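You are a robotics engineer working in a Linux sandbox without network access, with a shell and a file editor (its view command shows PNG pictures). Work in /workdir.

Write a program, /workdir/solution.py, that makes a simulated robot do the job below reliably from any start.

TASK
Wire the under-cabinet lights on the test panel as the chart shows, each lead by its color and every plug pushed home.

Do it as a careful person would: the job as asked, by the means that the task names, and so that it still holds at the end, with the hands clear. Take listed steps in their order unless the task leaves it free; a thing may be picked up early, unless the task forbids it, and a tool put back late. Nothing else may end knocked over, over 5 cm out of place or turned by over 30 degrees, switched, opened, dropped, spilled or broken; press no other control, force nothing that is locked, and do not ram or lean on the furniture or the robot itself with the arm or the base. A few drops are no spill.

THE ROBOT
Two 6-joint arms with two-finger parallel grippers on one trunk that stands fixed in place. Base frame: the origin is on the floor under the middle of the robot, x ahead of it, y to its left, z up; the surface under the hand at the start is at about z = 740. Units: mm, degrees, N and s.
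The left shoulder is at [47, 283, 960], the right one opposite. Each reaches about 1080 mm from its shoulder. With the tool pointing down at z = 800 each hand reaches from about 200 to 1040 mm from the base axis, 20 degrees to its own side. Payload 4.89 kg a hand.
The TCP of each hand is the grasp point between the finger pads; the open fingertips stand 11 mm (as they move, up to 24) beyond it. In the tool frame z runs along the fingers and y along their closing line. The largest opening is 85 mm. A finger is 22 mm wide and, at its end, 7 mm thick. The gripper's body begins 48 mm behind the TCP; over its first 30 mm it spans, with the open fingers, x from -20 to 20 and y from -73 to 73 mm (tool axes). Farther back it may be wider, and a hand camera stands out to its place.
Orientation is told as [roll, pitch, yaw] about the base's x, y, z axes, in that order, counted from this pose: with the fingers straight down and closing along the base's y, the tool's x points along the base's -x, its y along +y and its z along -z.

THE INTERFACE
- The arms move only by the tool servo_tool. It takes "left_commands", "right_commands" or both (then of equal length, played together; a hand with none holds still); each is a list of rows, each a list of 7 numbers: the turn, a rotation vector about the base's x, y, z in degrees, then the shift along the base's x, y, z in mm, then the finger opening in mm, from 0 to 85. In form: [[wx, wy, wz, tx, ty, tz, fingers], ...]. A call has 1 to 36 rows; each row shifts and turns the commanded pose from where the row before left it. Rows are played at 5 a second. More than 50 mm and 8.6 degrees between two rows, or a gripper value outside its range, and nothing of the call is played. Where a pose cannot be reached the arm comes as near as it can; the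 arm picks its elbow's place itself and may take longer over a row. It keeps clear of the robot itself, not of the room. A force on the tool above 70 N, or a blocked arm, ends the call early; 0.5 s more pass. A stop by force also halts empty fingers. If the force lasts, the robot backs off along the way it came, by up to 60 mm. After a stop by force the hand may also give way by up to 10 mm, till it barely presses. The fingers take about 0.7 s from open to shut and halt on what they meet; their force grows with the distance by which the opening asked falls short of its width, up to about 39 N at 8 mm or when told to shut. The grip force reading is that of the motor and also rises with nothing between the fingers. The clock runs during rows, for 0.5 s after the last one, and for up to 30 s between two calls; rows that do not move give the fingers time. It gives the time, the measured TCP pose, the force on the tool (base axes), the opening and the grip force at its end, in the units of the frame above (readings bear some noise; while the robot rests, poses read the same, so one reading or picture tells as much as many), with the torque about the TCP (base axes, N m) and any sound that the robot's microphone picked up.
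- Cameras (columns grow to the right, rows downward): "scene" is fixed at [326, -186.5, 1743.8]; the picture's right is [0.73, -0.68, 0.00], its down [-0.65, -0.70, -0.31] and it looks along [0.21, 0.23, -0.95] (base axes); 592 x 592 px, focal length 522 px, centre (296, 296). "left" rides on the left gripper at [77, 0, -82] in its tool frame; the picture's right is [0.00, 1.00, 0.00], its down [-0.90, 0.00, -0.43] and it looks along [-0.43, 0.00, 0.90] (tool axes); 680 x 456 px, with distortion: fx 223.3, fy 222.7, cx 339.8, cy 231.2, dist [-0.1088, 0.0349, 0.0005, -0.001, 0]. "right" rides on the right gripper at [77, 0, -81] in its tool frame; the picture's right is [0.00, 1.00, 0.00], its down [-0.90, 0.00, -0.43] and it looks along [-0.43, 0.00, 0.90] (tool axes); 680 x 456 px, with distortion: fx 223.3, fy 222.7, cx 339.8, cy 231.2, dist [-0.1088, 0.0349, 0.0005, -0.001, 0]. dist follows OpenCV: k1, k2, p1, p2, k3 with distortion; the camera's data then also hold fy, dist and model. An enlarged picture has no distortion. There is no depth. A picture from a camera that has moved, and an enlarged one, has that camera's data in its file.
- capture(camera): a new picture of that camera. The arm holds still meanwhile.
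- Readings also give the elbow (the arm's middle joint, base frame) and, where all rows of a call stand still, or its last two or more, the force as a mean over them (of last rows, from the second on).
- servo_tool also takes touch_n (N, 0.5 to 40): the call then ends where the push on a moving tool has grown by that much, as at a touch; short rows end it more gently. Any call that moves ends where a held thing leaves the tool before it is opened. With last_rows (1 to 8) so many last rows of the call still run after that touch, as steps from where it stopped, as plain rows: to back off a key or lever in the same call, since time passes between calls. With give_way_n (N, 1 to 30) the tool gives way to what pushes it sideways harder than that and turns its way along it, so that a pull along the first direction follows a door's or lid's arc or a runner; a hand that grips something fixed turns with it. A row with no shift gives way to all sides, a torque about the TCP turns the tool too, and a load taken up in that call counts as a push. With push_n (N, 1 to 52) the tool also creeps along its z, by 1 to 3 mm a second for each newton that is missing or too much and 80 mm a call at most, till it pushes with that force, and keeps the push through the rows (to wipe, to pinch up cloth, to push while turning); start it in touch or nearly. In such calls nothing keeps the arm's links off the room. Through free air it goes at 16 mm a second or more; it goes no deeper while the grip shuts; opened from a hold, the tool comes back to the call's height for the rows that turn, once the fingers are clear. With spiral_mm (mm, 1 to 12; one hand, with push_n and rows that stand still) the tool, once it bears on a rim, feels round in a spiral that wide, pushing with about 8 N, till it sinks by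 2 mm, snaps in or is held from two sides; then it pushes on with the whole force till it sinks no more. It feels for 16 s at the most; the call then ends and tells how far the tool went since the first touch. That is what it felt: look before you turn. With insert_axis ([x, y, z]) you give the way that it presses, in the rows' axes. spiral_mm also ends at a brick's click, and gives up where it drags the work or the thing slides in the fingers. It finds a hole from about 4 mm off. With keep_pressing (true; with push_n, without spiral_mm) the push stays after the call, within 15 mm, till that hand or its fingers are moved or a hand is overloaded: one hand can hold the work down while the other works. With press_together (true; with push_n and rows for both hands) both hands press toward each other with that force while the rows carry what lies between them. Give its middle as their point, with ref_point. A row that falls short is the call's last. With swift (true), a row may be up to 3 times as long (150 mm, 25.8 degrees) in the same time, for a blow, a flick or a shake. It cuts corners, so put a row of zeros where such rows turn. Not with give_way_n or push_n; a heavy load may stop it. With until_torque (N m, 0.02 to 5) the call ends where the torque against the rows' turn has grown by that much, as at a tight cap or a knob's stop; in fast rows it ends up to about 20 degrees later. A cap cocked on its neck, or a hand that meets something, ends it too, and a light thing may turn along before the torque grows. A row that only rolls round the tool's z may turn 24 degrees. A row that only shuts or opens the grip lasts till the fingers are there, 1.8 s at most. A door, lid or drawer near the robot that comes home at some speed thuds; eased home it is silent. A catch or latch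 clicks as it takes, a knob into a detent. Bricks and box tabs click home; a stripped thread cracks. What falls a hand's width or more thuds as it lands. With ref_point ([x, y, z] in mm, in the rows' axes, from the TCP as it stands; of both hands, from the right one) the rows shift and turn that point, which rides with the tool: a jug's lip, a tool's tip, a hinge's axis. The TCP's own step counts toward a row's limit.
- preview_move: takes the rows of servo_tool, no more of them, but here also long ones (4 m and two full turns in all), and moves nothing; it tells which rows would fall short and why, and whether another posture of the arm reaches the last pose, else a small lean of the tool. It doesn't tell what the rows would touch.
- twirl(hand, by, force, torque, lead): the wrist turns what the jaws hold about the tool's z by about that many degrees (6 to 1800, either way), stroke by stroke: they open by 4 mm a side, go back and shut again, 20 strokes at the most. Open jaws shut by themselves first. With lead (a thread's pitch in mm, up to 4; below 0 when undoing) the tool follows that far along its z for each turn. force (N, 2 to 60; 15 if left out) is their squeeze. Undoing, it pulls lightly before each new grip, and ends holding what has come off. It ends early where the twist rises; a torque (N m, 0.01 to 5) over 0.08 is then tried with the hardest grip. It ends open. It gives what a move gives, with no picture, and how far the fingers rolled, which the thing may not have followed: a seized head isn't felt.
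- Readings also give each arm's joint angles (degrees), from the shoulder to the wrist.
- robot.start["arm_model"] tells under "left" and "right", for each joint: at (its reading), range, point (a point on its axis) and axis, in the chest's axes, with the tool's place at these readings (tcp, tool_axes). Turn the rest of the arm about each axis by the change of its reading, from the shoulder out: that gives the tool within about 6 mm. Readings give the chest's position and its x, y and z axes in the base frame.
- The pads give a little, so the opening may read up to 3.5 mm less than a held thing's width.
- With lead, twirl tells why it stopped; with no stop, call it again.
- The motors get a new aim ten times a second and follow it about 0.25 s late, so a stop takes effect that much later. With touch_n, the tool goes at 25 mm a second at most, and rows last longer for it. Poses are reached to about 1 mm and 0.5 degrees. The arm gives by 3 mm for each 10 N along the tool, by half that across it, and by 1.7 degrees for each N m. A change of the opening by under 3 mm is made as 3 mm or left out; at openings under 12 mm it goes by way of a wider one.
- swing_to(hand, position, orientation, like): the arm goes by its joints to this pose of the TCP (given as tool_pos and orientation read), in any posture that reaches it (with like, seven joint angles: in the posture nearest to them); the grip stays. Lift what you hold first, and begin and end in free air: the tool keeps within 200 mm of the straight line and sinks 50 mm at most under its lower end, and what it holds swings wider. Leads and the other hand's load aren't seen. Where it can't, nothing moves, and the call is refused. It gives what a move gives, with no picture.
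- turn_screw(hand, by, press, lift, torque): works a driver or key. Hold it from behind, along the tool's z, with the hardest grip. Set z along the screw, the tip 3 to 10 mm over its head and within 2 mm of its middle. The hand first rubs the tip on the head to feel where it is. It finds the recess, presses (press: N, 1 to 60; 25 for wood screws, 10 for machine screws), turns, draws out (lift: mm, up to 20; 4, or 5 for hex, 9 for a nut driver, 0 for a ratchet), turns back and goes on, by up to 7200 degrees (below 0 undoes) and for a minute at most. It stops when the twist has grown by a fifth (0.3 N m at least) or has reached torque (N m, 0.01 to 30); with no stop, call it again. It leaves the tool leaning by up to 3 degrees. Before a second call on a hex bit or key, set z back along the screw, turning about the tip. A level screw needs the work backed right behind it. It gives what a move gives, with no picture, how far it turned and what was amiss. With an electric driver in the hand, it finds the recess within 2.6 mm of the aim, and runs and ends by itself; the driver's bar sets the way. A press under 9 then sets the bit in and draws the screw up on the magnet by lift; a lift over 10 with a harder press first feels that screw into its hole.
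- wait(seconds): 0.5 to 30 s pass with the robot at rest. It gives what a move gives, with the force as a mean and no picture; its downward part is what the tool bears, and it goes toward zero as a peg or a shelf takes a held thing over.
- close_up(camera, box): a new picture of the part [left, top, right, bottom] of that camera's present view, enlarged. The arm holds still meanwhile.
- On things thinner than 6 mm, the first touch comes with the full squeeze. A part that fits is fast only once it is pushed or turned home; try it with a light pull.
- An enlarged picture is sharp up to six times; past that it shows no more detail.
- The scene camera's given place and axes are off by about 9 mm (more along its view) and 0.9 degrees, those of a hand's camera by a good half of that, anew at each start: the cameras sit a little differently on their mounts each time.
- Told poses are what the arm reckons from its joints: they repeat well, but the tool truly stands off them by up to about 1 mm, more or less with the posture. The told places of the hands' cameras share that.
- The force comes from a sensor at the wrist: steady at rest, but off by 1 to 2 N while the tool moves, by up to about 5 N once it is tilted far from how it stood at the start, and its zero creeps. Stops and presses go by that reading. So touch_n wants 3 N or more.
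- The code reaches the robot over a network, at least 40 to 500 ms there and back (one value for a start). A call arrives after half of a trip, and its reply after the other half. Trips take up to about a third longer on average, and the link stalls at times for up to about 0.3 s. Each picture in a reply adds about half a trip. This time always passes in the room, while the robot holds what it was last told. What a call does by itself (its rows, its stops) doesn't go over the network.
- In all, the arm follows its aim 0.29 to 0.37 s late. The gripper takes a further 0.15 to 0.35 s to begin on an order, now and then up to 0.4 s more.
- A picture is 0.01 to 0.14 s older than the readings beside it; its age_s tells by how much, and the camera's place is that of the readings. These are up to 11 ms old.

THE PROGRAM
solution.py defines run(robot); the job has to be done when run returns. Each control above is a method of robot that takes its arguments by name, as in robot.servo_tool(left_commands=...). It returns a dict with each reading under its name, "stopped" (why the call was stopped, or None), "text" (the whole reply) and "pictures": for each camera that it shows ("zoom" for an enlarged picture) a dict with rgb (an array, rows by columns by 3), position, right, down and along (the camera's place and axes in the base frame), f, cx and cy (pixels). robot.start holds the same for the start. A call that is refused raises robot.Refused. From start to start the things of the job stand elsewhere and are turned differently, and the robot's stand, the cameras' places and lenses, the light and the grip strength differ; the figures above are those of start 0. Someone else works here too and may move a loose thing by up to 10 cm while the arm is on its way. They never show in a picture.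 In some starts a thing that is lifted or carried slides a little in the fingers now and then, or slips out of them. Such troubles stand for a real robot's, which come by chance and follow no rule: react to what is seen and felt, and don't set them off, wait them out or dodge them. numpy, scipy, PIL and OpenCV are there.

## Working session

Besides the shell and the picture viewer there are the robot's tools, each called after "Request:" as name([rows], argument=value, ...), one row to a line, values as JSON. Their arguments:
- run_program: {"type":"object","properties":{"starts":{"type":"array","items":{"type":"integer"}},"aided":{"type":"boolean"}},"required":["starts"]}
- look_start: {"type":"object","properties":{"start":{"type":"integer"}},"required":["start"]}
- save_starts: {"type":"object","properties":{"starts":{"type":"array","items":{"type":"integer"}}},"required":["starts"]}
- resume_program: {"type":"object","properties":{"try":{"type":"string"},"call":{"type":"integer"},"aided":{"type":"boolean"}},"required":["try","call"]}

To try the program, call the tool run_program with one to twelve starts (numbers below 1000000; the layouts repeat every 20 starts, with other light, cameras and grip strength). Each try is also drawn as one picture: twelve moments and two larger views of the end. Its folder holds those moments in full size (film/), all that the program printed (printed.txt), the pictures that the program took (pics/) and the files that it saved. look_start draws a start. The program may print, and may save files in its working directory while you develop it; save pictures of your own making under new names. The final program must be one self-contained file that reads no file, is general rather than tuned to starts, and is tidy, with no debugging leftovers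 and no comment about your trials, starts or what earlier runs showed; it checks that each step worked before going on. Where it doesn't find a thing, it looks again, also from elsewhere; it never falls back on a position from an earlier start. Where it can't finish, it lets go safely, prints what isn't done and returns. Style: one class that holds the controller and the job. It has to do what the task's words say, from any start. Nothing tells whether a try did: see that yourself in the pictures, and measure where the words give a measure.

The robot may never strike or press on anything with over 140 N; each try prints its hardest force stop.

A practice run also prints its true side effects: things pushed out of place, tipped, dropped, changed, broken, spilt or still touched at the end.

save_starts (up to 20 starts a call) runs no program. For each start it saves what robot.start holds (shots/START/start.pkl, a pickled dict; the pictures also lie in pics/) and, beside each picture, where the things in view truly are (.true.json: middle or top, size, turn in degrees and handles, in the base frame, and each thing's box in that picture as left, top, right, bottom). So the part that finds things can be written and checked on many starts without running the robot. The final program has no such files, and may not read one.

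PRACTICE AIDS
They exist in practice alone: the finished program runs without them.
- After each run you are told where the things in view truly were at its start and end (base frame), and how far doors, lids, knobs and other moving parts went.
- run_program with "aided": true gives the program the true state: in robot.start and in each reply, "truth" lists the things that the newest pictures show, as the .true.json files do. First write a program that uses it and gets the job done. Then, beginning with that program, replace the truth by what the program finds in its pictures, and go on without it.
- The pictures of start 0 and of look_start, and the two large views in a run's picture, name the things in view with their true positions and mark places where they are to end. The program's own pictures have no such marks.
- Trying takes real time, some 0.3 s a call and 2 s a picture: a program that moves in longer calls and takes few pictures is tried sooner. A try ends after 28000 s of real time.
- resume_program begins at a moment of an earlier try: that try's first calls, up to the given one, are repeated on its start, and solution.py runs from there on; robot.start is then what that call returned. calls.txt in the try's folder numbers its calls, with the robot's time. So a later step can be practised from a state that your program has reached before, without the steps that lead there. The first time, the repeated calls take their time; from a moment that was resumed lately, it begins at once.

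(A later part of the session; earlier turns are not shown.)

```bash
cd /workdir; mkdir -p dev; cat > dev/base.py <<'EOF'
import numpy as np, cv2, pickle, time
from scipy.spatial.transform import Rotation as Rot
R0=np.diag([-1.,1,-1])
def ori(roll=0,pitch=0,yaw=0): return Rot.from_euler('xyz',[roll,pitch,yaw],degrees=True).as_matrix()@R0
class B:
    def __init__(s,robot):
        s.r=robot; s.last=robot.start; s.n=0; s.gap={h:85 for h in('left','right')}; s.log=[]
    def pose(s,h): return np.array(s.last[h+'_tool_pos'],float), ori(*s.last[h+'_orientation'])
    def move(s,h,p,R=None,gap=None,step=35,hold=1,**kw):
        p0,Ra=s.pose(h)
        if R is None: R=Ra
        if gap is not None: s.gap[h]=gap
        d=np.array(p,float)-p0; w=Rot.from_matrix(R@Ra.T).as_rotvec(degrees=True)
        n=int(max(1,np.ceil(np.linalg.norm(d)/step),np.ceil(np.linalg.norm(w)/7)))
        rows=[list(w/n)+list(d/n)+[s.gap[h]]]*n+[[0]*6+[s.gap[h]]]*hold
        t=time.time()
        s.last=s.r.servo_tool(**{h+'_commands':rows},**kw)
        print('move',h,np.round(p,1),'->',s.last[h+'_tool_pos'],s.last[h+'_orientation'],s.last[h+'_force'],s.last[h+'_finger_gap'],s.last['stopped'],list(s.last['pictures']),s.last['time'],round(time.time()-t,1))
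        return s.last
    def keep(s,r,tag):
        s.log.append((tag,{k:({a:dict(b) for a,b in v.items()} if k=='pictures' else v) for k,v in r.items()}))
        pickle.dump(s.log,open('log.pkl','wb'))
    def cap(s,h,tag=''):
        r=s.r.capture(camera=h); s.keep(r,tag); return r
    def zoom(s,h,box,tag=''):
        r=s.r.close_up(camera=h,box=box); s.keep(r,tag); return r
EOF
cat dev/base.py > solution.py; cat >> solution.py <<'EOF'
def run(robot):
    b=B(robot)
    print(robot.start.get('truth'))
    b.move('right',[500,-350,1050],ori())
    r=b.move('left',[600,100,950],ori())
    print(r['text'])
    r=b.cap('left'); print(r['text']); print({k:v for k,v in r['pictures']['left'].items() if k!='rgb'})
    r=b.zoom('left',[170,114,510,342]); print(r['text']); print({k:(v if k!='rgb' else v.shape) for k,v in r['pictures']['zoom'].items()})
    r=b.zoom('left',[0,0,680,456]); print(r['text']); print({k:(v if k!='rgb' else v.shape) for k,v in r['pictures']['zoom'].items()})
    b.move('left',[630,60,820],ori(0,-15,0))
    b.cap('left')
    r=b.zoom('left',[220,150,460,310]);print({k:(v if k!='rgb' else v.shape) for k,v in r['pictures']['zoom'].items()})
    b.move('left',[630,-150,820],ori(0,-15,0))
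    b.cap('left')
    r=b.zoom('left',[220,150,460,310])
    b.move('left',[630,200,820],ori(0,-15,0))
    b.cap('left')
    r=b.zoom('left',[220,150,460,310])
    b.move('left',[598,-6,820],ori(0,0,-11),gap=30,hold=4)
    b.cap('left')
    r=b.zoom('left',[280,200,400,320]);print({k:(v if k!='rgb' else v.shape) for k,v in r['pictures']['zoom'].items()})
    b.move('left',[594,-5,770],ori(0,0,-11),gap=30,hold=1,step=20)
    b.move('left',[594,-5,755],ori(0,0,-11),gap=30,hold=1,step=2,touch_n=4)
    p,R=b.pose('left')
    b.cap('left')
    b.move('left',p+[0,0,3],ori(0,0,-11),gap=30,hold=1)
    r=b.move('left',p+[0,0,3],ori(0,0,-11),gap=0,hold=6); print(r['text'])
    b.cap('left')
    r=b.move('left',p+[0,0,30],ori(0,0,-11),hold=2); print(r['text'])
    b.cap('left')
    r=b.zoom('left',[280,260,400,380])
    b.move('left',[640,10,795],ori(0,0,0),hold=2)
    b.cap('left')
    r=b.zoom('left',[280,260,400,380])
EOF
```

```text
(no output)
```

Request:
run_program(starts=[0], aided=true)

```text
start 0: the program ran to its end; ended at 36 s after 29 calls; force stops 0; side effects: li white b is still touched; picture: runs/002_start0/film.png
truly, at the start (base frame, mm): white link lead middle [435.0, 157.0, 744.0]; white barrel plug middle [517.0, 242.0, 746.0], turned -67.0 degrees; white barrel plug middle [547.0, 163.0, 746.0], turned -64.0 degrees; black link lead middle [506.0, 166.0, 744.0]; black barrel plug middle [618.0, 202.0, 746.0], turned -92.0 degrees; black barrel plug middle [611.0, 119.0, 746.0], turned -94.0 degrees; white link lead middle [499.0, 58.0, 744.0]; white barrel plug middle [612.0, 79.0, 746.0], turned -101.0 degrees; white barrel plug middle [598.0, -6.0, 746.0], turned -101.0 degrees; yellow link lead middle [506.0, -125.0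, 744.0]; yellow barrel plug middle [624.0, -106.0, 746.0], turned -101.0 degrees; yellow barrel plug middle [599.0, -186.0, 746.0], turned -99.0 degrees; white link lead middle [496.0, -243.0, 743.0]; white barrel plug middle [606.0, -237.0, 746.0], turned -110.0 degrees; white barrel plug middle [588.0, -317.0, 746.0], turned -108.0 degrees; swivel spout middle [637.0, -490.0, 794.0], turned -90.0 degrees
truly, at the end (base frame, mm): white link lead middle [439.0, 150.0, 744.0]; white barrel plug middle [517.0, 242.0, 746.0], turned -65.0 degrees; white barrel plug middle [547.0, 163.0, 746.0], turned -65.0 degrees; black link lead middle [507.0, 165.0, 744.0]; black barrel plug middle [618.0, 202.0, 746.0], turned -92.0 degrees; black barrel plug middle [611.0, 120.0, 746.0], turned -95.0 degrees; white link lead middle [522.0, 59.0, 750.0]; white barrel plug middle [612.0, 79.0, 746.0], turned -101.0 degrees; white barrel plug middle [643.0, 10.0, 775.0], turned -90.0 degrees; yellow link lead middle [506.0, -125.0, 744.0]; yellow barrel plug middle [624.0, -106.0, 746.0], turned -101.0 degrees; yellow barrel plug middle [599.0, -186.0, 746.0], turned -99.0 degrees; white link lead middle [496.0, -243.0, 743.0]; white barrel plug middle [606.0, -237.0, 746.0], turned -110.0 degrees; white barrel plug middle [588.0, -317.0, 746.0], turned -108.0 degrees; wiring chart middle [915.0, 72.0, 873.0], turned -87.0 degrees
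': 827.3, 'cx': 338.9, 'cy': 117.2, 'age_s': 0.034, 'rgb': (455, 680, 3)}
move left [594  -5 770] -> [594.4, -4.8, 769.8] [0.2, -0.1, -10.9] [0.4, 0.0, -0.1] 30.4 None [] 23.5 1.3
move left [594  -5 755] -> [594.4, -4.8, 762.9] [-0.2, 0.1, -10.9] [0.2, -0.1, 0.9] 30.4 stopped in row 6 (left hand): the force on the tool changed by as much as was asked; the commanded pose now lies on the row's line, as far along as the tool got [] 25.6 1.9
move left [594.4  -4.8 765.9] -> [594.5, -4.7, 766.0] [-0.3, 0.1, -11.4] [-0.3, 0.3, -0.1] 30.4 None [] 27.6 1.0
move left [594.4  -4.8 765.9] -> [594.5, -4.7, 766.1] [0.2, -0.2, -10.9] [0.1, 0.0, 0.2] 12.2 None [] 30.1 2.0
time: 30.1
left_tool_pos: [594.5, -4.7, 766.1]
left_orientation: [0.2, -0.2, -10.9]
left_force: [0.1, 0.0, 0.2]
left_mean force: [0.18, 0.04, -0.05]
left_moment: [0.02, 0.03, 0.0]
left_finger_gap: 12.2
left_grip_force: 38.1
left_joint angles: [27.2, 41.9, 0.0, 91.4, 133.3, 90.2, 16.3]
left_elbow: [309.1, 283.9, 1277.1]
right_tool_pos: [500.2, -350.3, 1049.6]
right_orientation: [0.0, 0.0, 0.1]
right_force: [-0.4, -0.4, 0.7]
right_mean force: [-0.46, -0.53, 0.42]
right_moment: [0.07, -0.05, 0.0]
right_finger_gap: 85.0
right_grip_force: 0.0
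right_joint angles: [-8.5, -7.7, 0.0, 110.9, 103.3, 90.0, -8.6]
right_elbow: [5.2, -404.8, 1380.8]
left joints allow a turn about the tool's z of: [190.0, -150.0]
chest position: [-0.1, -0.2, 960.1]
chest axes: [[1.0, 0.0, 0.0], [0.0, 1.0, 0.0], [0.0, 0.0, 1.0]]
move left [594.4  -4.8 792.9] -> [594.5, -4.8, 792.7] [0.0, 0.4, -10.9] [-0.1, 0.7, -0.6] 12.2 None [] 32.2 2.4
time: 32.2
left_tool_pos: [594.5, -4.8, 792.7]
left_orientation: [0.0, 0.4, -10.9]
left_force: [-0.1, 0.7, -0.6]
left_mean force: [-0.37, 0.6, -0.38]
left_moment: [-0.06, 0.0, -0.01]
left_finger_gap: 12.2
left_grip_force: 39.1
left_joint angles: [27.1, 39.6, 0.0, 90.4, 129.7, 89.9, 16.2]
left_elbow: [297.9, 289.8, 1286.9]
right_tool_pos: [500.2, -350.2, 1049.5]
right_orientation: [0.0, 0.0, 0.1]
right_force: [-0.1, -0.1, 0.4]
right_mean force: [-0.36, -0.23, 0.38]
right_moment: [0.01, 0.0, -0.01]
right_finger_gap: 85.0
right_grip_force: 0.0
right_joint angles: [-8.5, -7.7, 0.0, 110.9, 103.3, 90.0, -8.6]
right_elbow: [5.2, -404.8, 1380.8]
left joints allow a turn about the tool's z of: [190.0, -150.0]
chest position: [-0.1, -0.2, 960.1]
chest axes: [[1.0, 0.0, 0.0], [0.0, 1.0, 0.0], [0.0, 0.0, 1.0]]
move left [640  10 795] -> [639.9, 10.5, 794.7] [0.0, -0.2, 0.0] [-0.2, 0.3, -0.2] 12.2 None [] 35.2 4.1
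```

```bash
cd /workdir; ls -R runs/002_start0 | head -70; head -c 7000 runs/002_start0/printed.txt | tail -c 5000 | cut -c1-400 | grep -v -E "^(left|right|chest)_? ?" ; cat runs/002_start0/calls.txt | cut -c1-150
```

```text
runs/002_start0:
calls.txt
film
film.png
log.pkl
pics
printed.txt
solution.py

runs/002_start0/film:
00_0s.png
01_5s.png
02_5s.png
03_12s.png
04_17s.png
05_17s.png
06_24s.png
07_24s.png
08_30s.png
09_35s.png
10_35s.png
11_36s.png

runs/002_start0/pics:
000_left.json
000_left.png
000_right.json
000_right.png
000_scene.json
000_scene.png
003_left.json
003_left.png
004_zoom.json
004_zoom.png
006_zoom.json
006_zoom.png
008_left.json
008_left.png
009_zoom.json
009_zoom.png
012_left.json
012_left.png
013_zoom.json
013_zoom.png
015_left.json
015_left.png
016_zoom.json
016_zoom.png
019_left.json
019_left.png
020_zoom.json
020_zoom.png
024_left.json
024_left.png
028_left.json
028_left.png
030_left.json
030_left.png
031_zoom.json
031_zoom.png
034_left.json
034_left.png
035_zoom.json
035_zoom.png
.0, -277.0, 742.0], [568.0, -310.0, 746.0], [586.0, -230.0, 746.0], [465.0, -184.0, 742.0]], 'top_z': 747.0}, {'name': 'white barrel plug', 'centre': [606.0, -237.0, 746.0], 'size': [12.0, 12.0, 48.0], 'yaw': -110.0, 'tilt': 90, 'foot_top_z': [739.0, 753.0]}, {'name': 'white barrel plug', 'centre': [588.0, -317.0, 746.0], 'size': [12.0, 12.0, 48.0], 'yaw': -108.0, 'tilt': 90, 'foot_top_z': [740.0,
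move right [ 500 -350 1050] -> [500.0, -350.4, 1049.5] [0.0, -0.1, 0.1] [-0.5, -0.2, 0.5] 85.0 None [] 1.9 1.7
move left [600 100 950] -> [600.2, 99.5, 949.8] [0.1, 0.0, 0.2] [0.1, 0.6, -0.3] 85.0 None [] 4.6 2.0
time: 4.6
taken
{'position': array([ 523.9,   99.4, 1031.4]), 'right': array([-0.0036,  1.    ,  0.0016]), 'down': array([0.9029, 0.0026, 0.4299]), 'along': array([ 0.4299,  0.0031, -0.9028]), 'f': 223.3, 'cx': 339.8, 'cy': 231.2, 'fy': 222.7, 'dist': array([-0.1088,  0.0349,  0.0005, -0.001 ,  0.    ]), 'model': 'radial', 'age_s': 0.038}
1.84 times; it has an f, cx and cy of its own
{'position': array([ 523.9,   99.4, 1031.5]), 'right': array([-0.0036,  1.    ,  0.0016]), 'down': array([0.9029, 0.0026, 0.4299]), 'along': array([ 0.4299,  0.0031, -0.9028]), 'f': 411.6, 'cx': 338.4, 'cy': 234.6, 'age_s': 0.046, 'rgb': (455, 680, 3)}
0.91 times; it has an f, cx and cy of its own
{'position': array([ 523.9,   99.4, 1031.5]), 'right': array([-0.0036,  1.    ,  0.0017]), 'down': array([0.9029, 0.0025, 0.4299]), 'along': array([ 0.4299,  0.0031, -0.9028]), 'f': 204.3, 'cx': 338.5, 'cy': 231.5, 'age_s': 0.02, 'rgb': (455, 680, 3)}
move left [630  60 820] -> [629.3, 60.1, 820.7] [0.0, -15.0, 0.0] [-0.5, 0.6, 0.6] 85.0 None [] 8.2 1.8
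{'position': array([534.4,  60.5, 879.3]), 'right': array([ 1.3e-03,  1.0e+00, -6.0e-04]), 'down': array([ 7.604e-01, -6.000e-04,  6.495e-01]), 'along': array([ 0.6495, -0.0013, -0.7604]), 'f': 605.3, 'cx': 338.7, 'cy': 231.5, 'age_s': 0.047, 'rgb': (455, 680, 3)}
move left [ 630 -150  820] -> [630.2, -150.0, 819.4] [0.0, -15.0, -0.1] [-0.5, 0.8, -0.2] 85.0 None [] 11.9 2.0
move left [630 200 820] -> [630.4, 200.0, 821.1] [-0.1, -15.0, 0.0] [-0.8, -0.2, 0.1] 85.0 None [] 16.5 2.9
move left [598  -6 820] -> [597.5, -6.1, 819.7] [0.1, -0.1, -10.9] [0.0, 0.6, -0.2] 30.4 None [] 20.6 2.4
{'position': array([522.4,   8.6, 900.8]), 'right': array([0.1899, 0.9818, 0.0028]), 'down': array([ 0.8851, -0.1725,  0.4324]), 'along': array([ 0.425 , -0.0796, -0.9017]), 'f': 827.3, 'cx': 338.9, 'cy': 117.2, 'age_s': 0.034, 'rgb': (455, 680, 3)}
move left [594  -5 770] -> [594.4, -4.8, 769.8] [0.2, -0.1, -10.9] [0.4, 0.0, -0.1] 30.4 None [] 23.5 1.3
move left [594  -5 755] -> [594.4, -4.8, 762.9] [-0.2, 0.1, -10.9] [0.2, -0.1, 0.9] 30.4 stopped in row 6 (left hand): the force on the tool changed by as much as was asked; the commanded pose now lies on the row's line, as far along as the tool got [] 25.6 1.9
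move left [594.4  -4.8 765.9] -> [594.5, -4.7, 766.0] [-0.3, 0.1, -11.4] [-0.3, 0.3, -0.1] 30.4 None [] 27.6 1.0
move left [594.4  -4.8 765.9] -> [594.5, -4.7, 766.1] [0.2, -0.2, -10.9] [0.1, 0.0, 0.2] 12.2 None [] 30.1 2.0
time: 30.1
move left [594.4  -4.8 792.9] -> [594.5, -4.8, 792.7] [0.0, 0.4, -10.9] [-0.1, 0.7, -0.6] 12.2 None [] 32.2 2.4
time: 32.2
1 1.9 s servo_tool
2 4.6 s servo_tool
3 4.9 s capture
4 5.5 s close_up
5 6.0 s close_up
6 8.2 s servo_tool
7 8.6 s capture
8 9.1 s close_up
9 11.9 s servo_tool
10 12.3 s capture
11 12.8 s close_up
12 16.5 s servo_tool
13 16.8 s capture
14 17.4 s close_up
15 20.6 s servo_tool
16 20.9 s capture
17 21.5 s close_up
18 23.5 s servo_tool
19 25.6 s servo_tool
20 26.0 s capture
21 27.6 s servo_tool
22 30.1 s servo_tool
23 30.4 s capture
24 32.2 s servo_tool
25 32.6 s capture
26 33.1 s close_up
27 35.2 s servo_tool
28 35.5 s capture
29 36.1 s close_up
```

```bash
cd /workdir; cat > dev/mont.py <<'EOF'
import sys
from PIL import Image
out,cols=sys.argv[1],int(sys.argv[2]); fs=sys.argv[3:]
ims=[Image.open(f).convert('RGB') for f in fs]
w=max(i.width for i in ims);h=max(i.height for i in ims)
W=Image.new('RGB',(w*cols,h*((len(ims)+cols-1)//cols)))
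for k,i in enumerate(ims): W.paste(i,((k%cols)*w,(k//cols)*h))
W.save(out)
EOF
cd runs/002_start0/pics; python3 /workdir/dev/mont.py /workdir/pics/a.png 2 003_left.png 004_zoom.png 008_left.png 009_zoom.png 013_zoom.png 016_zoom.png;  python3 /workdir/dev/mont.py /workdir/pics/b.png 2 019_left.png 020_zoom.png 030_left.png 031_zoom.png 034_left.png 035_zoom.png
```

```text
(no output)
```

View /workdir/pics/a.png

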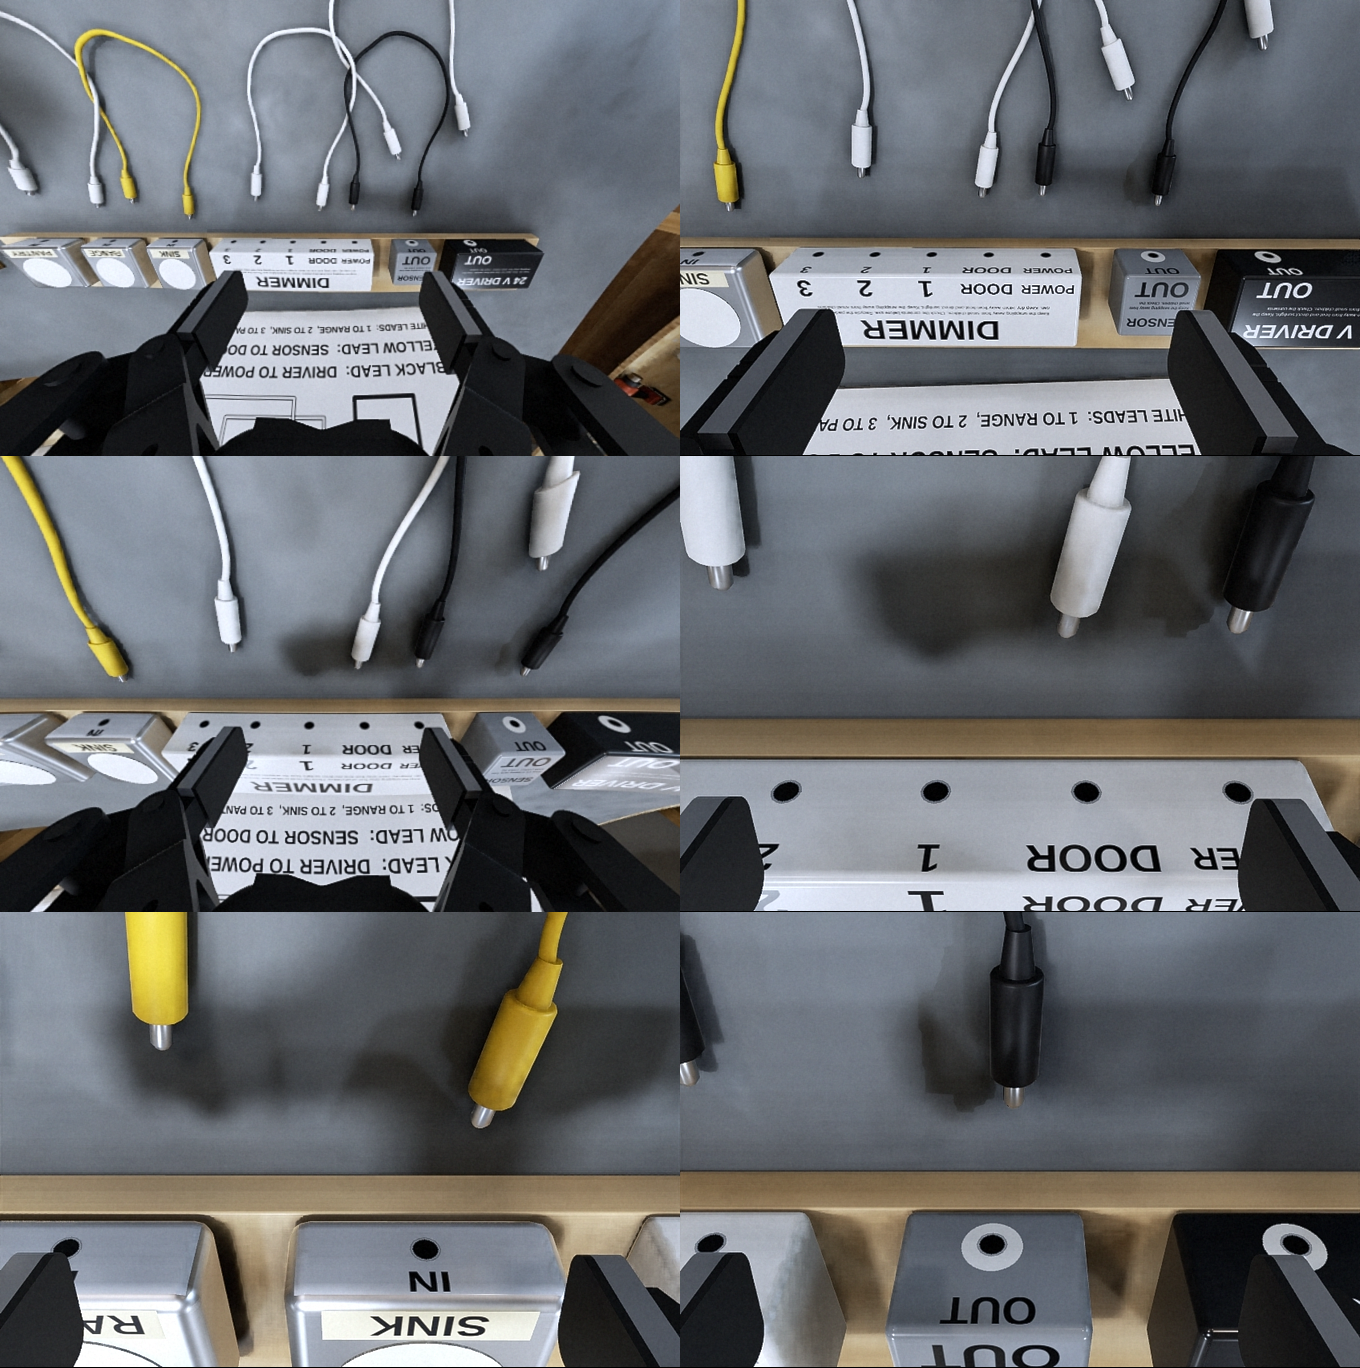

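View /workdir/pics/b.png

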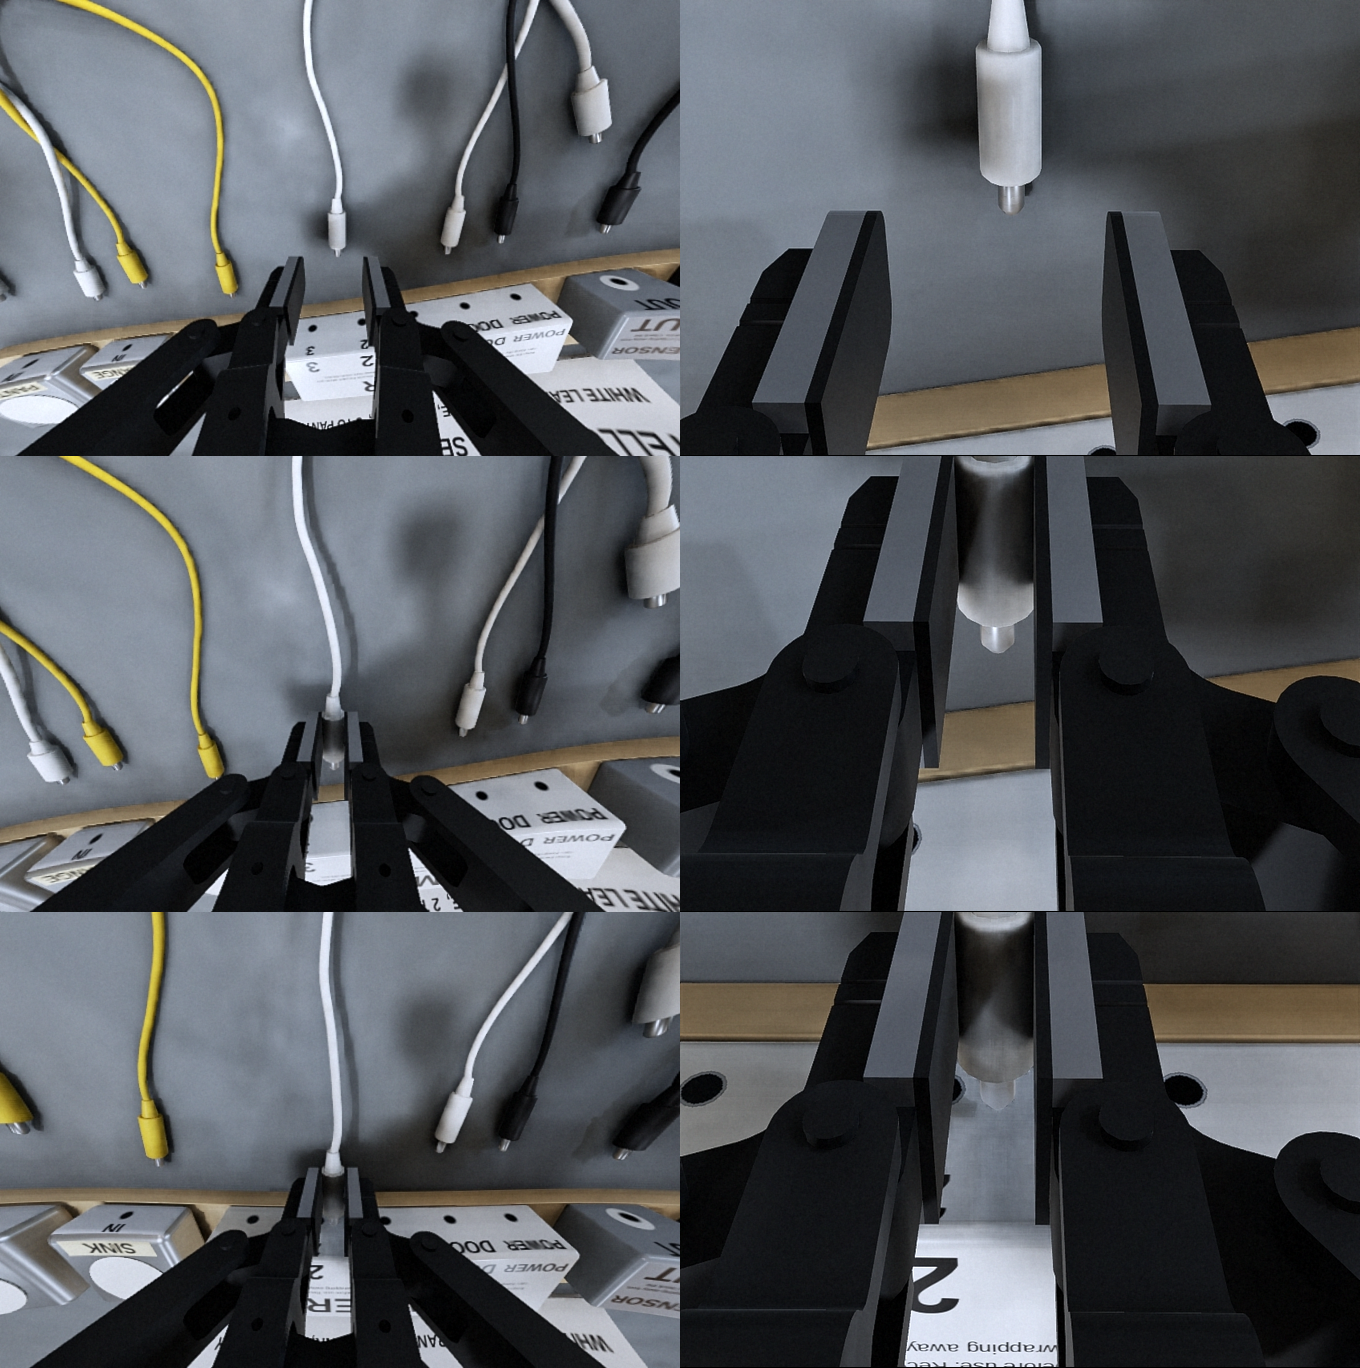

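```bash
cd /workdir; cat dev/base.py > solution.py; cat >> solution.py <<'EOF'
def run(robot):
    b=B(robot)
    b.move('right',[450,-450,1050],ori())
    for p,o in [([560,0,1000],(0,25,0)),([640,0,900],(0,0,0)),([660,170,840],(0,0,0)),([660,50,840],(0,0,0)),([660,50,840],(0,0,40)),([660,50,840],(0,0,-40)),([660,50,840],(0,-25,0)),([660,50,840],(20,0,0)),([660,50,840],(-20,0,0)),([660,-60,840],(0,0,0)),([660,-180,840],(0,0,0)),([660,-180,840],(0,-25,0)),([660,190,840],(0,-25,0))]:
        b.move('left',p,ori(*o),hold=2)
        b.cap('left',str(o))
        if o==(0,0,0): b.zoom('left',[220,120,460,280])
    b.move('left',[450,450,1050],ori())
    for p,o in [([560,0,1000],(0,25,0)),([640,0,900],(0,0,0)),([660,170,840],(0,0,0)),([660,50,840],(0,0,0)),([660,50,840],(0,0,40)),([660,50,840],(0,0,-40)),([660,50,840],(0,-25,0)),([660,-60,840],(0,0,0)),([660,-180,840],(0,0,0)),([660,-180,840],(0,-25,0))]:
        b.move('right',p,ori(*o),hold=2)
        b.cap('right',str(o))
EOF
```

```text
(no output)
```

Request:
run_program(starts=[0,11])

```text
start 0: the program ran to its end; ended at 84 s after 53 calls; force stops 0; side effects: none; picture: runs/003_start0/film.png
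truly, at the start (base frame, mm): white link lead middle [435.0, 157.0, 744.0]; white barrel plug middle [517.0, 242.0, 746.0], turned -67.0 degrees; white barrel plug middle [547.0, 163.0, 746.0], turned -64.0 degrees; black link lead middle [506.0, 166.0, 744.0]; black barrel plug middle [618.0, 202.0, 746.0], turned -92.0 degrees; black barrel plug middle [611.0, 119.0, 746.0], turned -94.0 degrees; white link lead middle [499.0, 58.0, 744.0]; white barrel plug middle [612.0, 79.0, 746.0], turned -101.0 degrees; white barrel plug middle [598.0, -6.0, 746.0], turned -101.0 degrees; yellow link lead middle [506.0, -125.0, 744.0]; yellow barrel plug middle [624.0, -106.0, 746.0], turned -101.0 degrees; yellow barrel plug middle [599.0, -186.0, 746.0], turned -99.0 degrees; white link lead middle [496.0, -243.0, 743.0]; white barrel plug middle [606.0, -237.0, 746.0], turned -110.0 degrees; white barrel plug middle [588.0, -317.0, 746.0], turned -108.0 degrees; swivel spout middle [637.0, -490.0, 794.0], turned -90.0 degrees
truly, at the end (base frame, mm): white link lead middle [435.0, 157.0, 744.0]; white barrel plug middle [517.0, 242.0, 746.0], turned -67.0 degrees; white barrel plug middle [547.0, 163.0, 746.0], turned -64.0 degrees; black link lead middle [506.0, 166.0, 744.0]; black barrel plug middle [618.0, 202.0, 746.0], turned -92.0 degrees; black barrel plug middle [611.0, 119.0, 746.0], turned -94.0 degrees; white link lead middle [499.0, 58.0, 744.0]; white barrel plug middle [612.0, 79.0, 746.0], turned -101.0 degrees; white barrel plug middle [598.0, -6.0, 746.0], turned -101.0 degrees; yellow link lead middle [506.0, -125.0, 744.0]; yellow barrel plug middle [624.0, -106.0, 746.0], turned -101.0 degrees; yellow barrel plug middle [599.0, -186.0, 746.0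], turned -99.0 degrees; white link lead middle [496.0, -243.0, 743.0]; white barrel plug middle [606.0, -237.0, 746.0], turned -110.0 degrees; white barrel plug middle [588.0, -317.0, 746.0], turned -108.0 degrees; swivel spout middle [637.0, -490.0, 794.0], turned -90.0 degrees
 [0.9, 1.0, -0.6] 85.0 None [] 5.6 2.4
move left [640   0 900] -> [640.0, 0.4, 900.4] [0.1, 0.0, 0.0] [-0.5, 0.4, 0.3] 85.0 None [] 8.4 2.2
move left [660 170 840] -> [660.0, 170.4, 839.5] [0.1, 0.0, 0.0] [0.0, 0.2, -0.1] 85.0 None [] 12.1 2.3
move left [660  50 840] -> [660.0, 49.6, 840.3] [-0.3, 0.1, 0.0] [-0.2, 0.4, -0.4] 85.0 None [] 15.4 1.8
move left [660  50 840] -> [660.5, 50.3, 840.1] [0.0, 0.3, 39.9] [0.3, 0.0, -0.3] 85.0 None [] 19.1 2.2
move left [660  50 840] -> [660.6, 50.1, 840.3] [0.3, -0.3, -39.8] [0.1, 0.0, -0.4] 85.0 None [] 23.5 3.0
move left [660  50 840] -> [659.2, 50.6, 840.0] [-0.2, -24.8, -0.2] [-0.7, -0.1, -0.1] 85.0 None [] 26.9 2.5
move left [660  50 840] -> [660.5, 49.8, 840.2] [20.1, -0.6, -0.1] [1.5, -0.8, -0.8] 85.0 None [] 29.9 2.0
move left [660  50 840] -> [660.4, 49.7, 840.7] [-19.9, 0.3, 0.0] [-1.4, 1.2, 0.0] 85.0 None [] 33.1 2.2
move left [660 -60 840] -> [659.8, -60.0, 839.1] [-0.2, 0.2, 0.1] [-0.4, 0.8, -0.1] 85.0 None [] 35.9 2.0
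move left [ 660 -180  840] -> [659.7, -180.1, 839.7] [0.1, 0.0, -0.4] [0.3, 0.2, -0.1] 85.0 None [] 39.2 2.0
move left [ 660 -180  840] -> [660.8, -179.8, 840.4] [-0.2, -25.1, 0.0] [-0.6, 0.0, 0.3] 85.0 None [] 42.6 2.0
move left [660 190 840] -> [659.3, 190.1, 840.7] [0.0, -24.8, 0.3] [-1.1, -0.3, -0.4] 85.0 None [] 46.8 3.2
move left [ 450  450 1050] -> [450.5, 449.4, 1049.4] [0.1, -0.3, 0.2] [0.0, -0.2, 0.3] 85.0 None [] 51.0 3.2
move right [ 560    0 1000] -> [559.1, -0.7, 999.3] [-0.1, 25.1, -0.2] [-2.4, -1.0, 2.0] 85.0 None [] 55.2 3.4
move right [640   0 900] -> [640.0, 0.0, 900.0] [0.0, 0.0, 0.0] [-0.9, -1.0, 0.4] 85.0 None [] 58.0 1.9
move right [660 170 840] -> [659.7, 170.1, 840.5] [0.0, 0.0, 0.0] [-1.2, -1.5, 0.7] 85.0 None [] 61.2 2.3
move right [660  50 840] -> [660.0, 50.2, 840.1] [0.1, 0.0, 0.0] [-1.5, -0.8, 1.2] 85.0 None [] 64.0 2.1
move right [660  50 840] -> [660.0, 50.3, 840.0] [0.1, 0.0, 40.1] [-1.0, -0.4, 0.9] 85.0 None [] 67.2 2.3
move right [660  50 840] -> [660.0, 50.1, 840.0] [-0.3, -0.1, -39.9] [-1.1, -0.4, 0.5] 85.0 None [] 71.8 3.3
move right [660  50 840] -> [660.0, 49.7, 840.5] [0.0, -25.0, 0.1] [0.7, -1.1, 1.5] 85.0 None [] 75.2 2.3
move right [660 -60 840] -> [660.2, -59.3, 839.7] [0.2, -0.2, -0.2] [-1.2, -0.5, 0.9] 85.0 None [] 78.0 1.8
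move right [ 660 -180  840] -> [659.8, -180.8, 840.3] [-0.2, 0.1, -0.2] [-0.8, 0.3, 0.1] 85.0 None [] 80.8 1.9
move right [ 660 -180  840] -> [660.8, -179.5, 839.8] [0.0, -24.8, 0.3] [0.2, -0.6, 1.1] 85.0 None [] 83.6 1.6

start 11: the program ran to its end; ended at 68 s after 53 calls; force stops 0; side effects: none; picture: runs/003_start11/film.png
truly, at the start (base frame, mm): white link lead middle [451.0, 355.0, 742.0]; white barrel plug middle [567.0, 365.0, 746.0], turned -106.0 degrees; white barrel plug middle [543.0, 285.0, 746.0], turned -106.0 degrees; black link lead middle [484.0, 148.0, 742.0]; black barrel plug middle [592.0, 182.0, 746.0], turned -91.0 degrees; black barrel plug middle [591.0, 99.0, 746.0], turned -96.0 degrees; white link lead middle [468.0, 16.0, 742.0]; white barrel plug middle [582.0, 35.0, 746.0], turned -97.0 degrees; white barrel plug middle [565.0, -46.0, 746.0], turned -103.0 degrees; yellow link lead middle [502.0, -117.0, 742.0]; yellow barrel plug middle [617.0, -125.0, 746.0], turned -115.0 degrees; yellow barrel plug middle [581.0, -201.0, 746.0], turned -115.0 degrees; white link lead middle [442.0, -357.0, 742.0]; white barrel plug middle [521.0, -272.0, 746.0], turned -64.0 degrees; white barrel plug middle [557.0, -348.0, 746.0], turned -64.0 degrees; swivel spout middle [636.0, -490.0, 794.0], turned -90.0 degrees
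truly, at the end (base frame, mm): white link lead middle [451.0, 355.0, 742.0]; white barrel plug middle [567.0, 365.0, 746.0], turned -106.0 degrees; white barrel plug middle [543.0, 285.0, 746.0], turned -106.0 degrees; black link lead middle [484.0, 148.0, 742.0]; black barrel plug middle [592.0, 182.0, 746.0], turned -91.0 degrees; black barrel plug middle [591.0, 99.0, 746.0], turned -96.0 degrees; white link lead middle [468.0, 16.0, 742.0]; white barrel plug middle [582.0, 35.0, 746.0], turned -97.0 degrees; white barrel plug middle [565.0, -46.0, 746.0], turned -103.0 degrees; yellow link lead middle [502.0, -117.0, 742.0]; yellow barrel plug middle [617.0, -125.0, 746.0], turned -115.0 degrees; yellow barrel plug middle [581.0, -201.0, 746.0], turned -115.0 degrees; white link lead middle [442.0, -357.0, 742.0]; white barrel plug middle [521.0, -272.0, 746.0], turned -64.0 degrees; white barrel plug middle [557.0, -348.0, 746.0], turned -64.0 degrees; wiring chart middle [906.0, -47.0, 873.0], turned -89.0 degrees
.0] [0.3, -0.7, -0.2] 85.1 None [] 5.8 2.4
move left [640   0 900] -> [640.1, 0.3, 900.4] [0.0, 0.2, -0.1] [0.0, -0.1, 0.2] 85.1 None [] 8.0 1.5
move left [660 170 840] -> [659.8, 169.8, 838.9] [-0.4, -0.1, 0.3] [0.2, -0.3, 0.1] 85.1 None [] 10.7 2.2
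move left [660  50 840] -> [660.7, 49.6, 840.2] [0.2, 0.1, -0.2] [0.0, 0.7, 0.0] 85.1 None [] 13.1 1.7
move left [660  50 840] -> [660.0, 50.0, 840.7] [-0.3, -0.1, 39.8] [0.4, 0.2, -0.2] 85.1 None [] 15.9 2.0
move left [660  50 840] -> [659.9, 50.4, 839.8] [0.1, 0.1, -39.6] [-0.3, -0.2, 0.2] 85.1 None [] 19.8 3.0
move left [660  50 840] -> [660.4, 49.7, 840.0] [0.2, -25.0, 0.1] [0.0, 0.2, 1.1] 85.1 None [] 22.6 2.1
move left [660  50 840] -> [659.6, 50.0, 839.7] [20.2, 0.1, -0.1] [0.6, 0.2, 0.7] 85.1 None [] 24.9 1.8
move left [660  50 840] -> [659.8, 50.6, 839.2] [-20.1, -0.3, -0.1] [-0.8, -0.7, -0.4] 85.1 None [] 27.5 2.1
move left [660 -60 840] -> [660.6, -60.4, 839.9] [-0.3, 0.0, -0.1] [-0.1, 0.4, 0.1] 85.1 None [] 29.7 2.0
move left [ 660 -180  840] -> [658.8, -179.7, 840.0] [0.1, -0.1, -0.1] [-0.1, 0.0, 0.2] 85.1 None [] 32.1 1.8
move left [ 660 -180  840] -> [660.9, -180.4, 839.6] [0.0, -24.5, 0.2] [-0.2, 0.2, 1.3] 85.1 None [] 34.5 1.7
move left [660 190 840] -> [659.4, 190.8, 839.9] [-0.1, -25.2, 0.0] [0.3, -0.2, 1.0] 85.1 None [] 38.1 2.7
move left [ 450  450 1050] -> [451.1, 449.6, 1050.2] [0.2, -0.4, 0.0] [0.1, -0.3, -0.2] 85.1 None [] 41.6 2.9
move right [ 560    0 1000] -> [560.8, -0.3, 999.9] [0.0, 25.3, 0.3] [0.5, 0.7, -0.8] 85.1 None [] 45.6 3.9
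move right [640   0 900] -> [639.9, -0.6, 900.2] [0.1, 0.0, -0.1] [-0.4, 0.5, 0.6] 85.1 None [] 47.7 1.6
move right [660 170 840] -> [660.0, 170.4, 839.3] [0.1, 0.0, -0.1] [-0.7, 0.6, -0.2] 85.1 None [] 50.3 2.2
move right [660  50 840] -> [659.9, 49.7, 840.5] [0.1, 0.0, -0.1] [0.1, 0.5, 0.1] 85.1 None [] 52.5 1.7
move right [660  50 840] -> [660.3, 49.9, 839.7] [-0.1, -0.4, 40.0] [-0.1, 0.4, -0.8] 85.1 None [] 55.1 1.9
move right [660  50 840] -> [660.1, 50.0, 839.7] [0.0, 0.3, -39.9] [0.1, 0.5, -0.2] 85.1 None [] 58.9 2.9
move right [660  50 840] -> [659.8, 49.7, 840.5] [-0.1, -25.0, -0.2] [-0.5, 0.3, -0.6] 85.1 None [] 61.6 2.2
move right [660 -60 840] -> [660.6, -59.5, 839.8] [0.3, 0.0, 0.1] [0.3, 0.2, -0.5] 85.1 None [] 63.8 1.6
move right [ 660 -180  840] -> [659.8, -180.1, 839.9] [-0.2, -0.2, 0.1] [0.2, 0.5, 0.2] 85.1 None [] 66.0 1.5
move right [ 660 -180  840] -> [660.1, -180.2, 840.2] [0.1, -24.9, 0.1] [-0.4, 0.5, -0.4] 85.1 None [] 68.2 1.6
```

```bash
cd /workdir; ls runs
```

```text
002_start0
003_start0
003_start11
```

```bash
cd /workdir; ls runs/003_start0/pics/*.png | xargs -n1 basename | tr '\n' ' '; cd runs/003_start0/pics; f=($(ls *left.png)); python3 /workdir/dev/mont.py /workdir/pics/a.png 2 ${f[1]} ${f[2]} ${f[4]} ${f[5]} ../../003_start11/pics/${f[1]} ../../003_start11/pics/${f[4]}
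```

```text
000_left.png 000_right.png 000_scene.png 004_left.png 006_left.png 007_zoom.png 010_left.png 011_zoom.png 013_left.png 014_zoom.png 017_left.png 019_left.png 022_left.png 024_left.png 027_left.png 029_left.png 030_zoom.png 033_left.png 034_zoom.png 036_left.png 039_left.png 043_right.png 045_right.png 048_right.png 050_right.png 053_right.png 055_right.png 058_right.png 060_right.png 063_right.png 065_right.png 
```

View /workdir/pics/a.png

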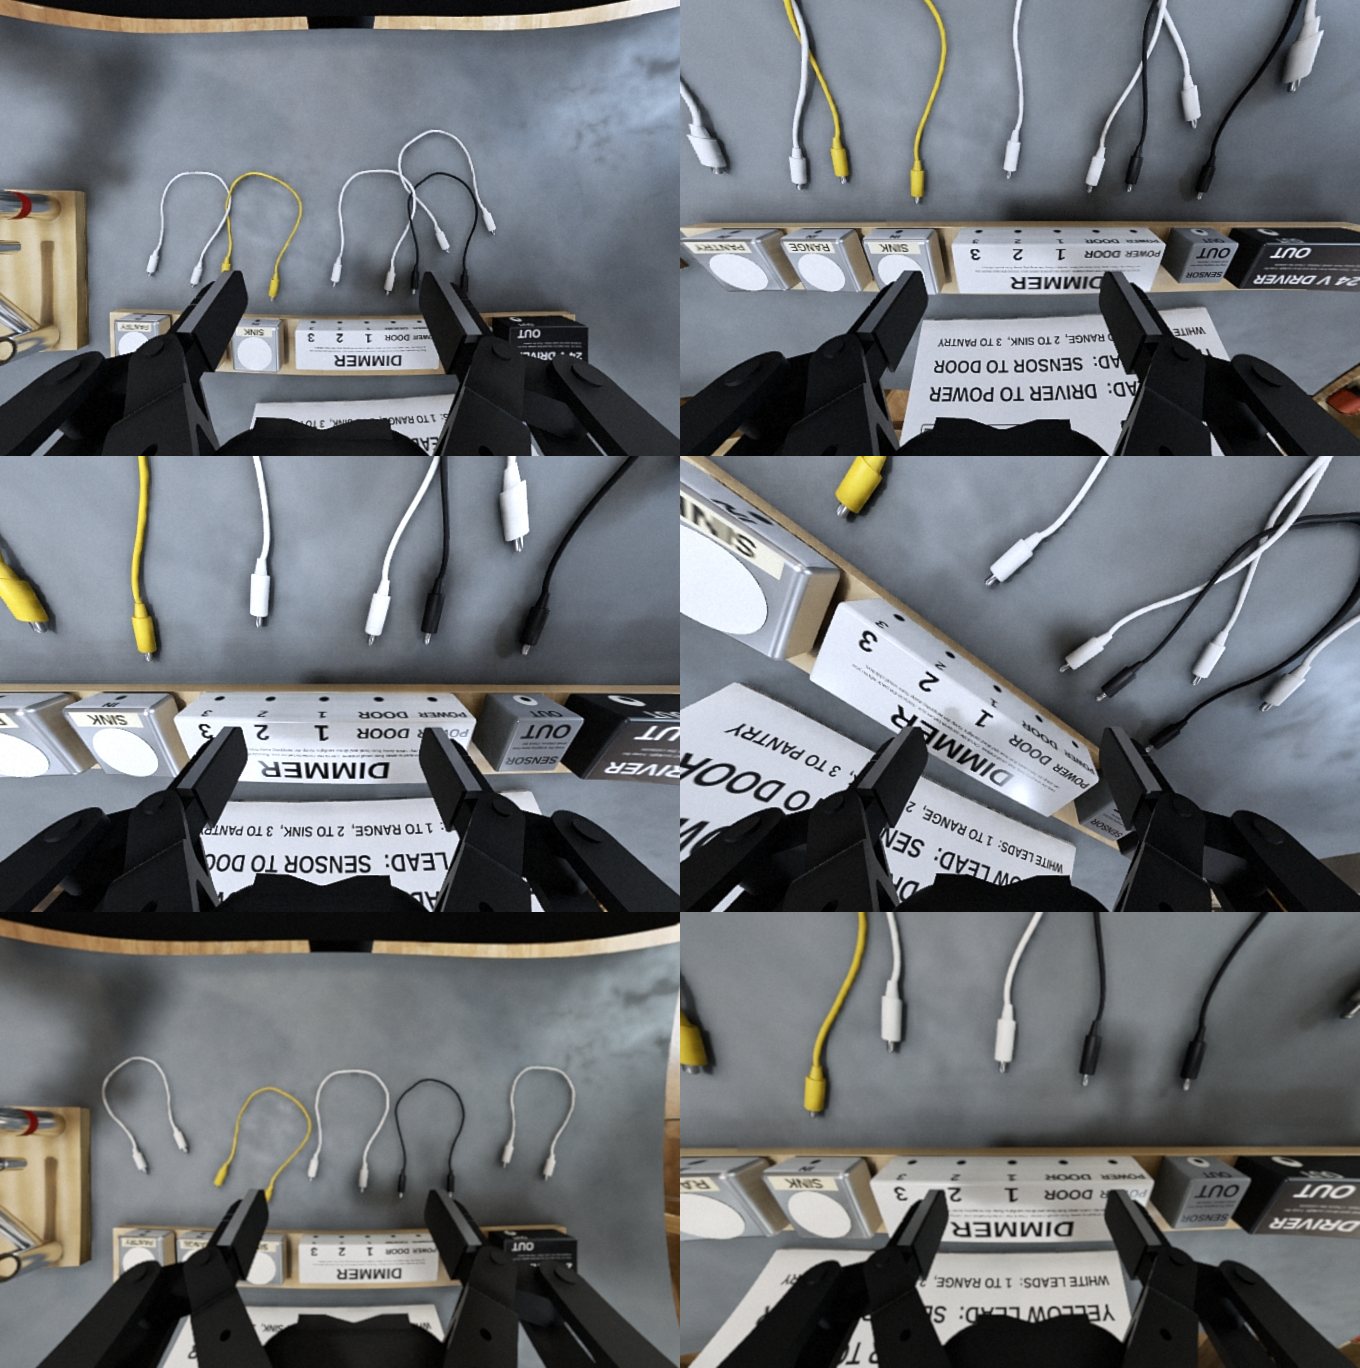

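```bash
cd /workdir; cat > dev/geo.py <<'EOF'
import numpy as np, cv2, pickle
from scipy.spatial.transform import Rotation as Rot
R0=np.diag([-1.,1,-1])
def ori(roll=0,pitch=0,yaw=0): return Rot.from_euler('xyz',[roll,pitch,yaw],degrees=True).as_matrix()@R0
def cam(pic,corr=None):
    A=np.array([pic['right'],pic['down'],pic['along']],float).T
    u,_,vt=np.linalg.svd(A); A=u@vt
    c=np.array(pic['position'],float)
    if corr is not None:
        c=c+A@corr[:3]; A=A@Rot.from_rotvec(corr[3:6],degrees=True).as_matrix()
    return c,A
def project(pic,P,corr=None,off=0.5):
    c,A=cam(pic,corr)
    q=(np.asarray(P,float)-c)@A
    x,y=q[...,0]/q[...,2],q[...,1]/q[...,2]
    if 'dist' in pic:
        k1,k2,p1,p2,k3=pic['dist']; r2=x*x+y*y; g=1+r2*(k1+r2*(k2+r2*k3))
        x,y=x*g+2*p1*x*y+p2*(r2+2*x*x), y*g+p1*(r2+2*y*y)+2*p2*x*y
    return np.stack([pic['f']*x+pic['cx']-off,pic.get('fy',pic['f'])*y+pic['cy']-off],-1)
def sample(pic,P,corr=None):
    uv=project(pic,P,corr).astype(np.float32)
    return cv2.remap(pic['rgb'],uv[...,0],uv[...,1],cv2.INTER_CUBIC)
def load(run):
    out=[]
    for tag,r in pickle.load(open(f'/workdir/runs/{run}/log.pkl','rb')):
        for k,p in r['pictures'].items():
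            if k!='zoom': hand=k
            p=dict(p); p['hand']=hand; p['kind']=k; p['tool']=(np.array(r.get(hand+'_tool_pos',[0,0,0])),r.get(hand+'_orientation')); p['tag']=tag; p['keys']=list(r)
            out.append(p)
    return out
EOF
cat > dev/t1.py <<'EOF'
import sys; sys.path.insert(0,'dev')
from geo import *
L=load('003_start0'); print(L[0]['keys'])
Y,Z=np.meshgrid(np.arange(300,-300,-.4),np.arange(800,745,-.4))
rows=[]
for i,p in enumerate(L[:18]):
    if i<2: continue
    P=np.stack([np.full_like(Y,688),Y,Z],-1)
    im=sample(p,P).copy(); cv2.putText(im,f"{i} {p['tag']}",(0,15),0,.5,(255,0,0)); rows.append(im)
cv2.imwrite('pics/a.png',np.vstack(rows[:10])[...,::-1])
EOF
python3 dev/t1.py
```

```text
['stopped', 'text', 'taken', 'pictures']
```

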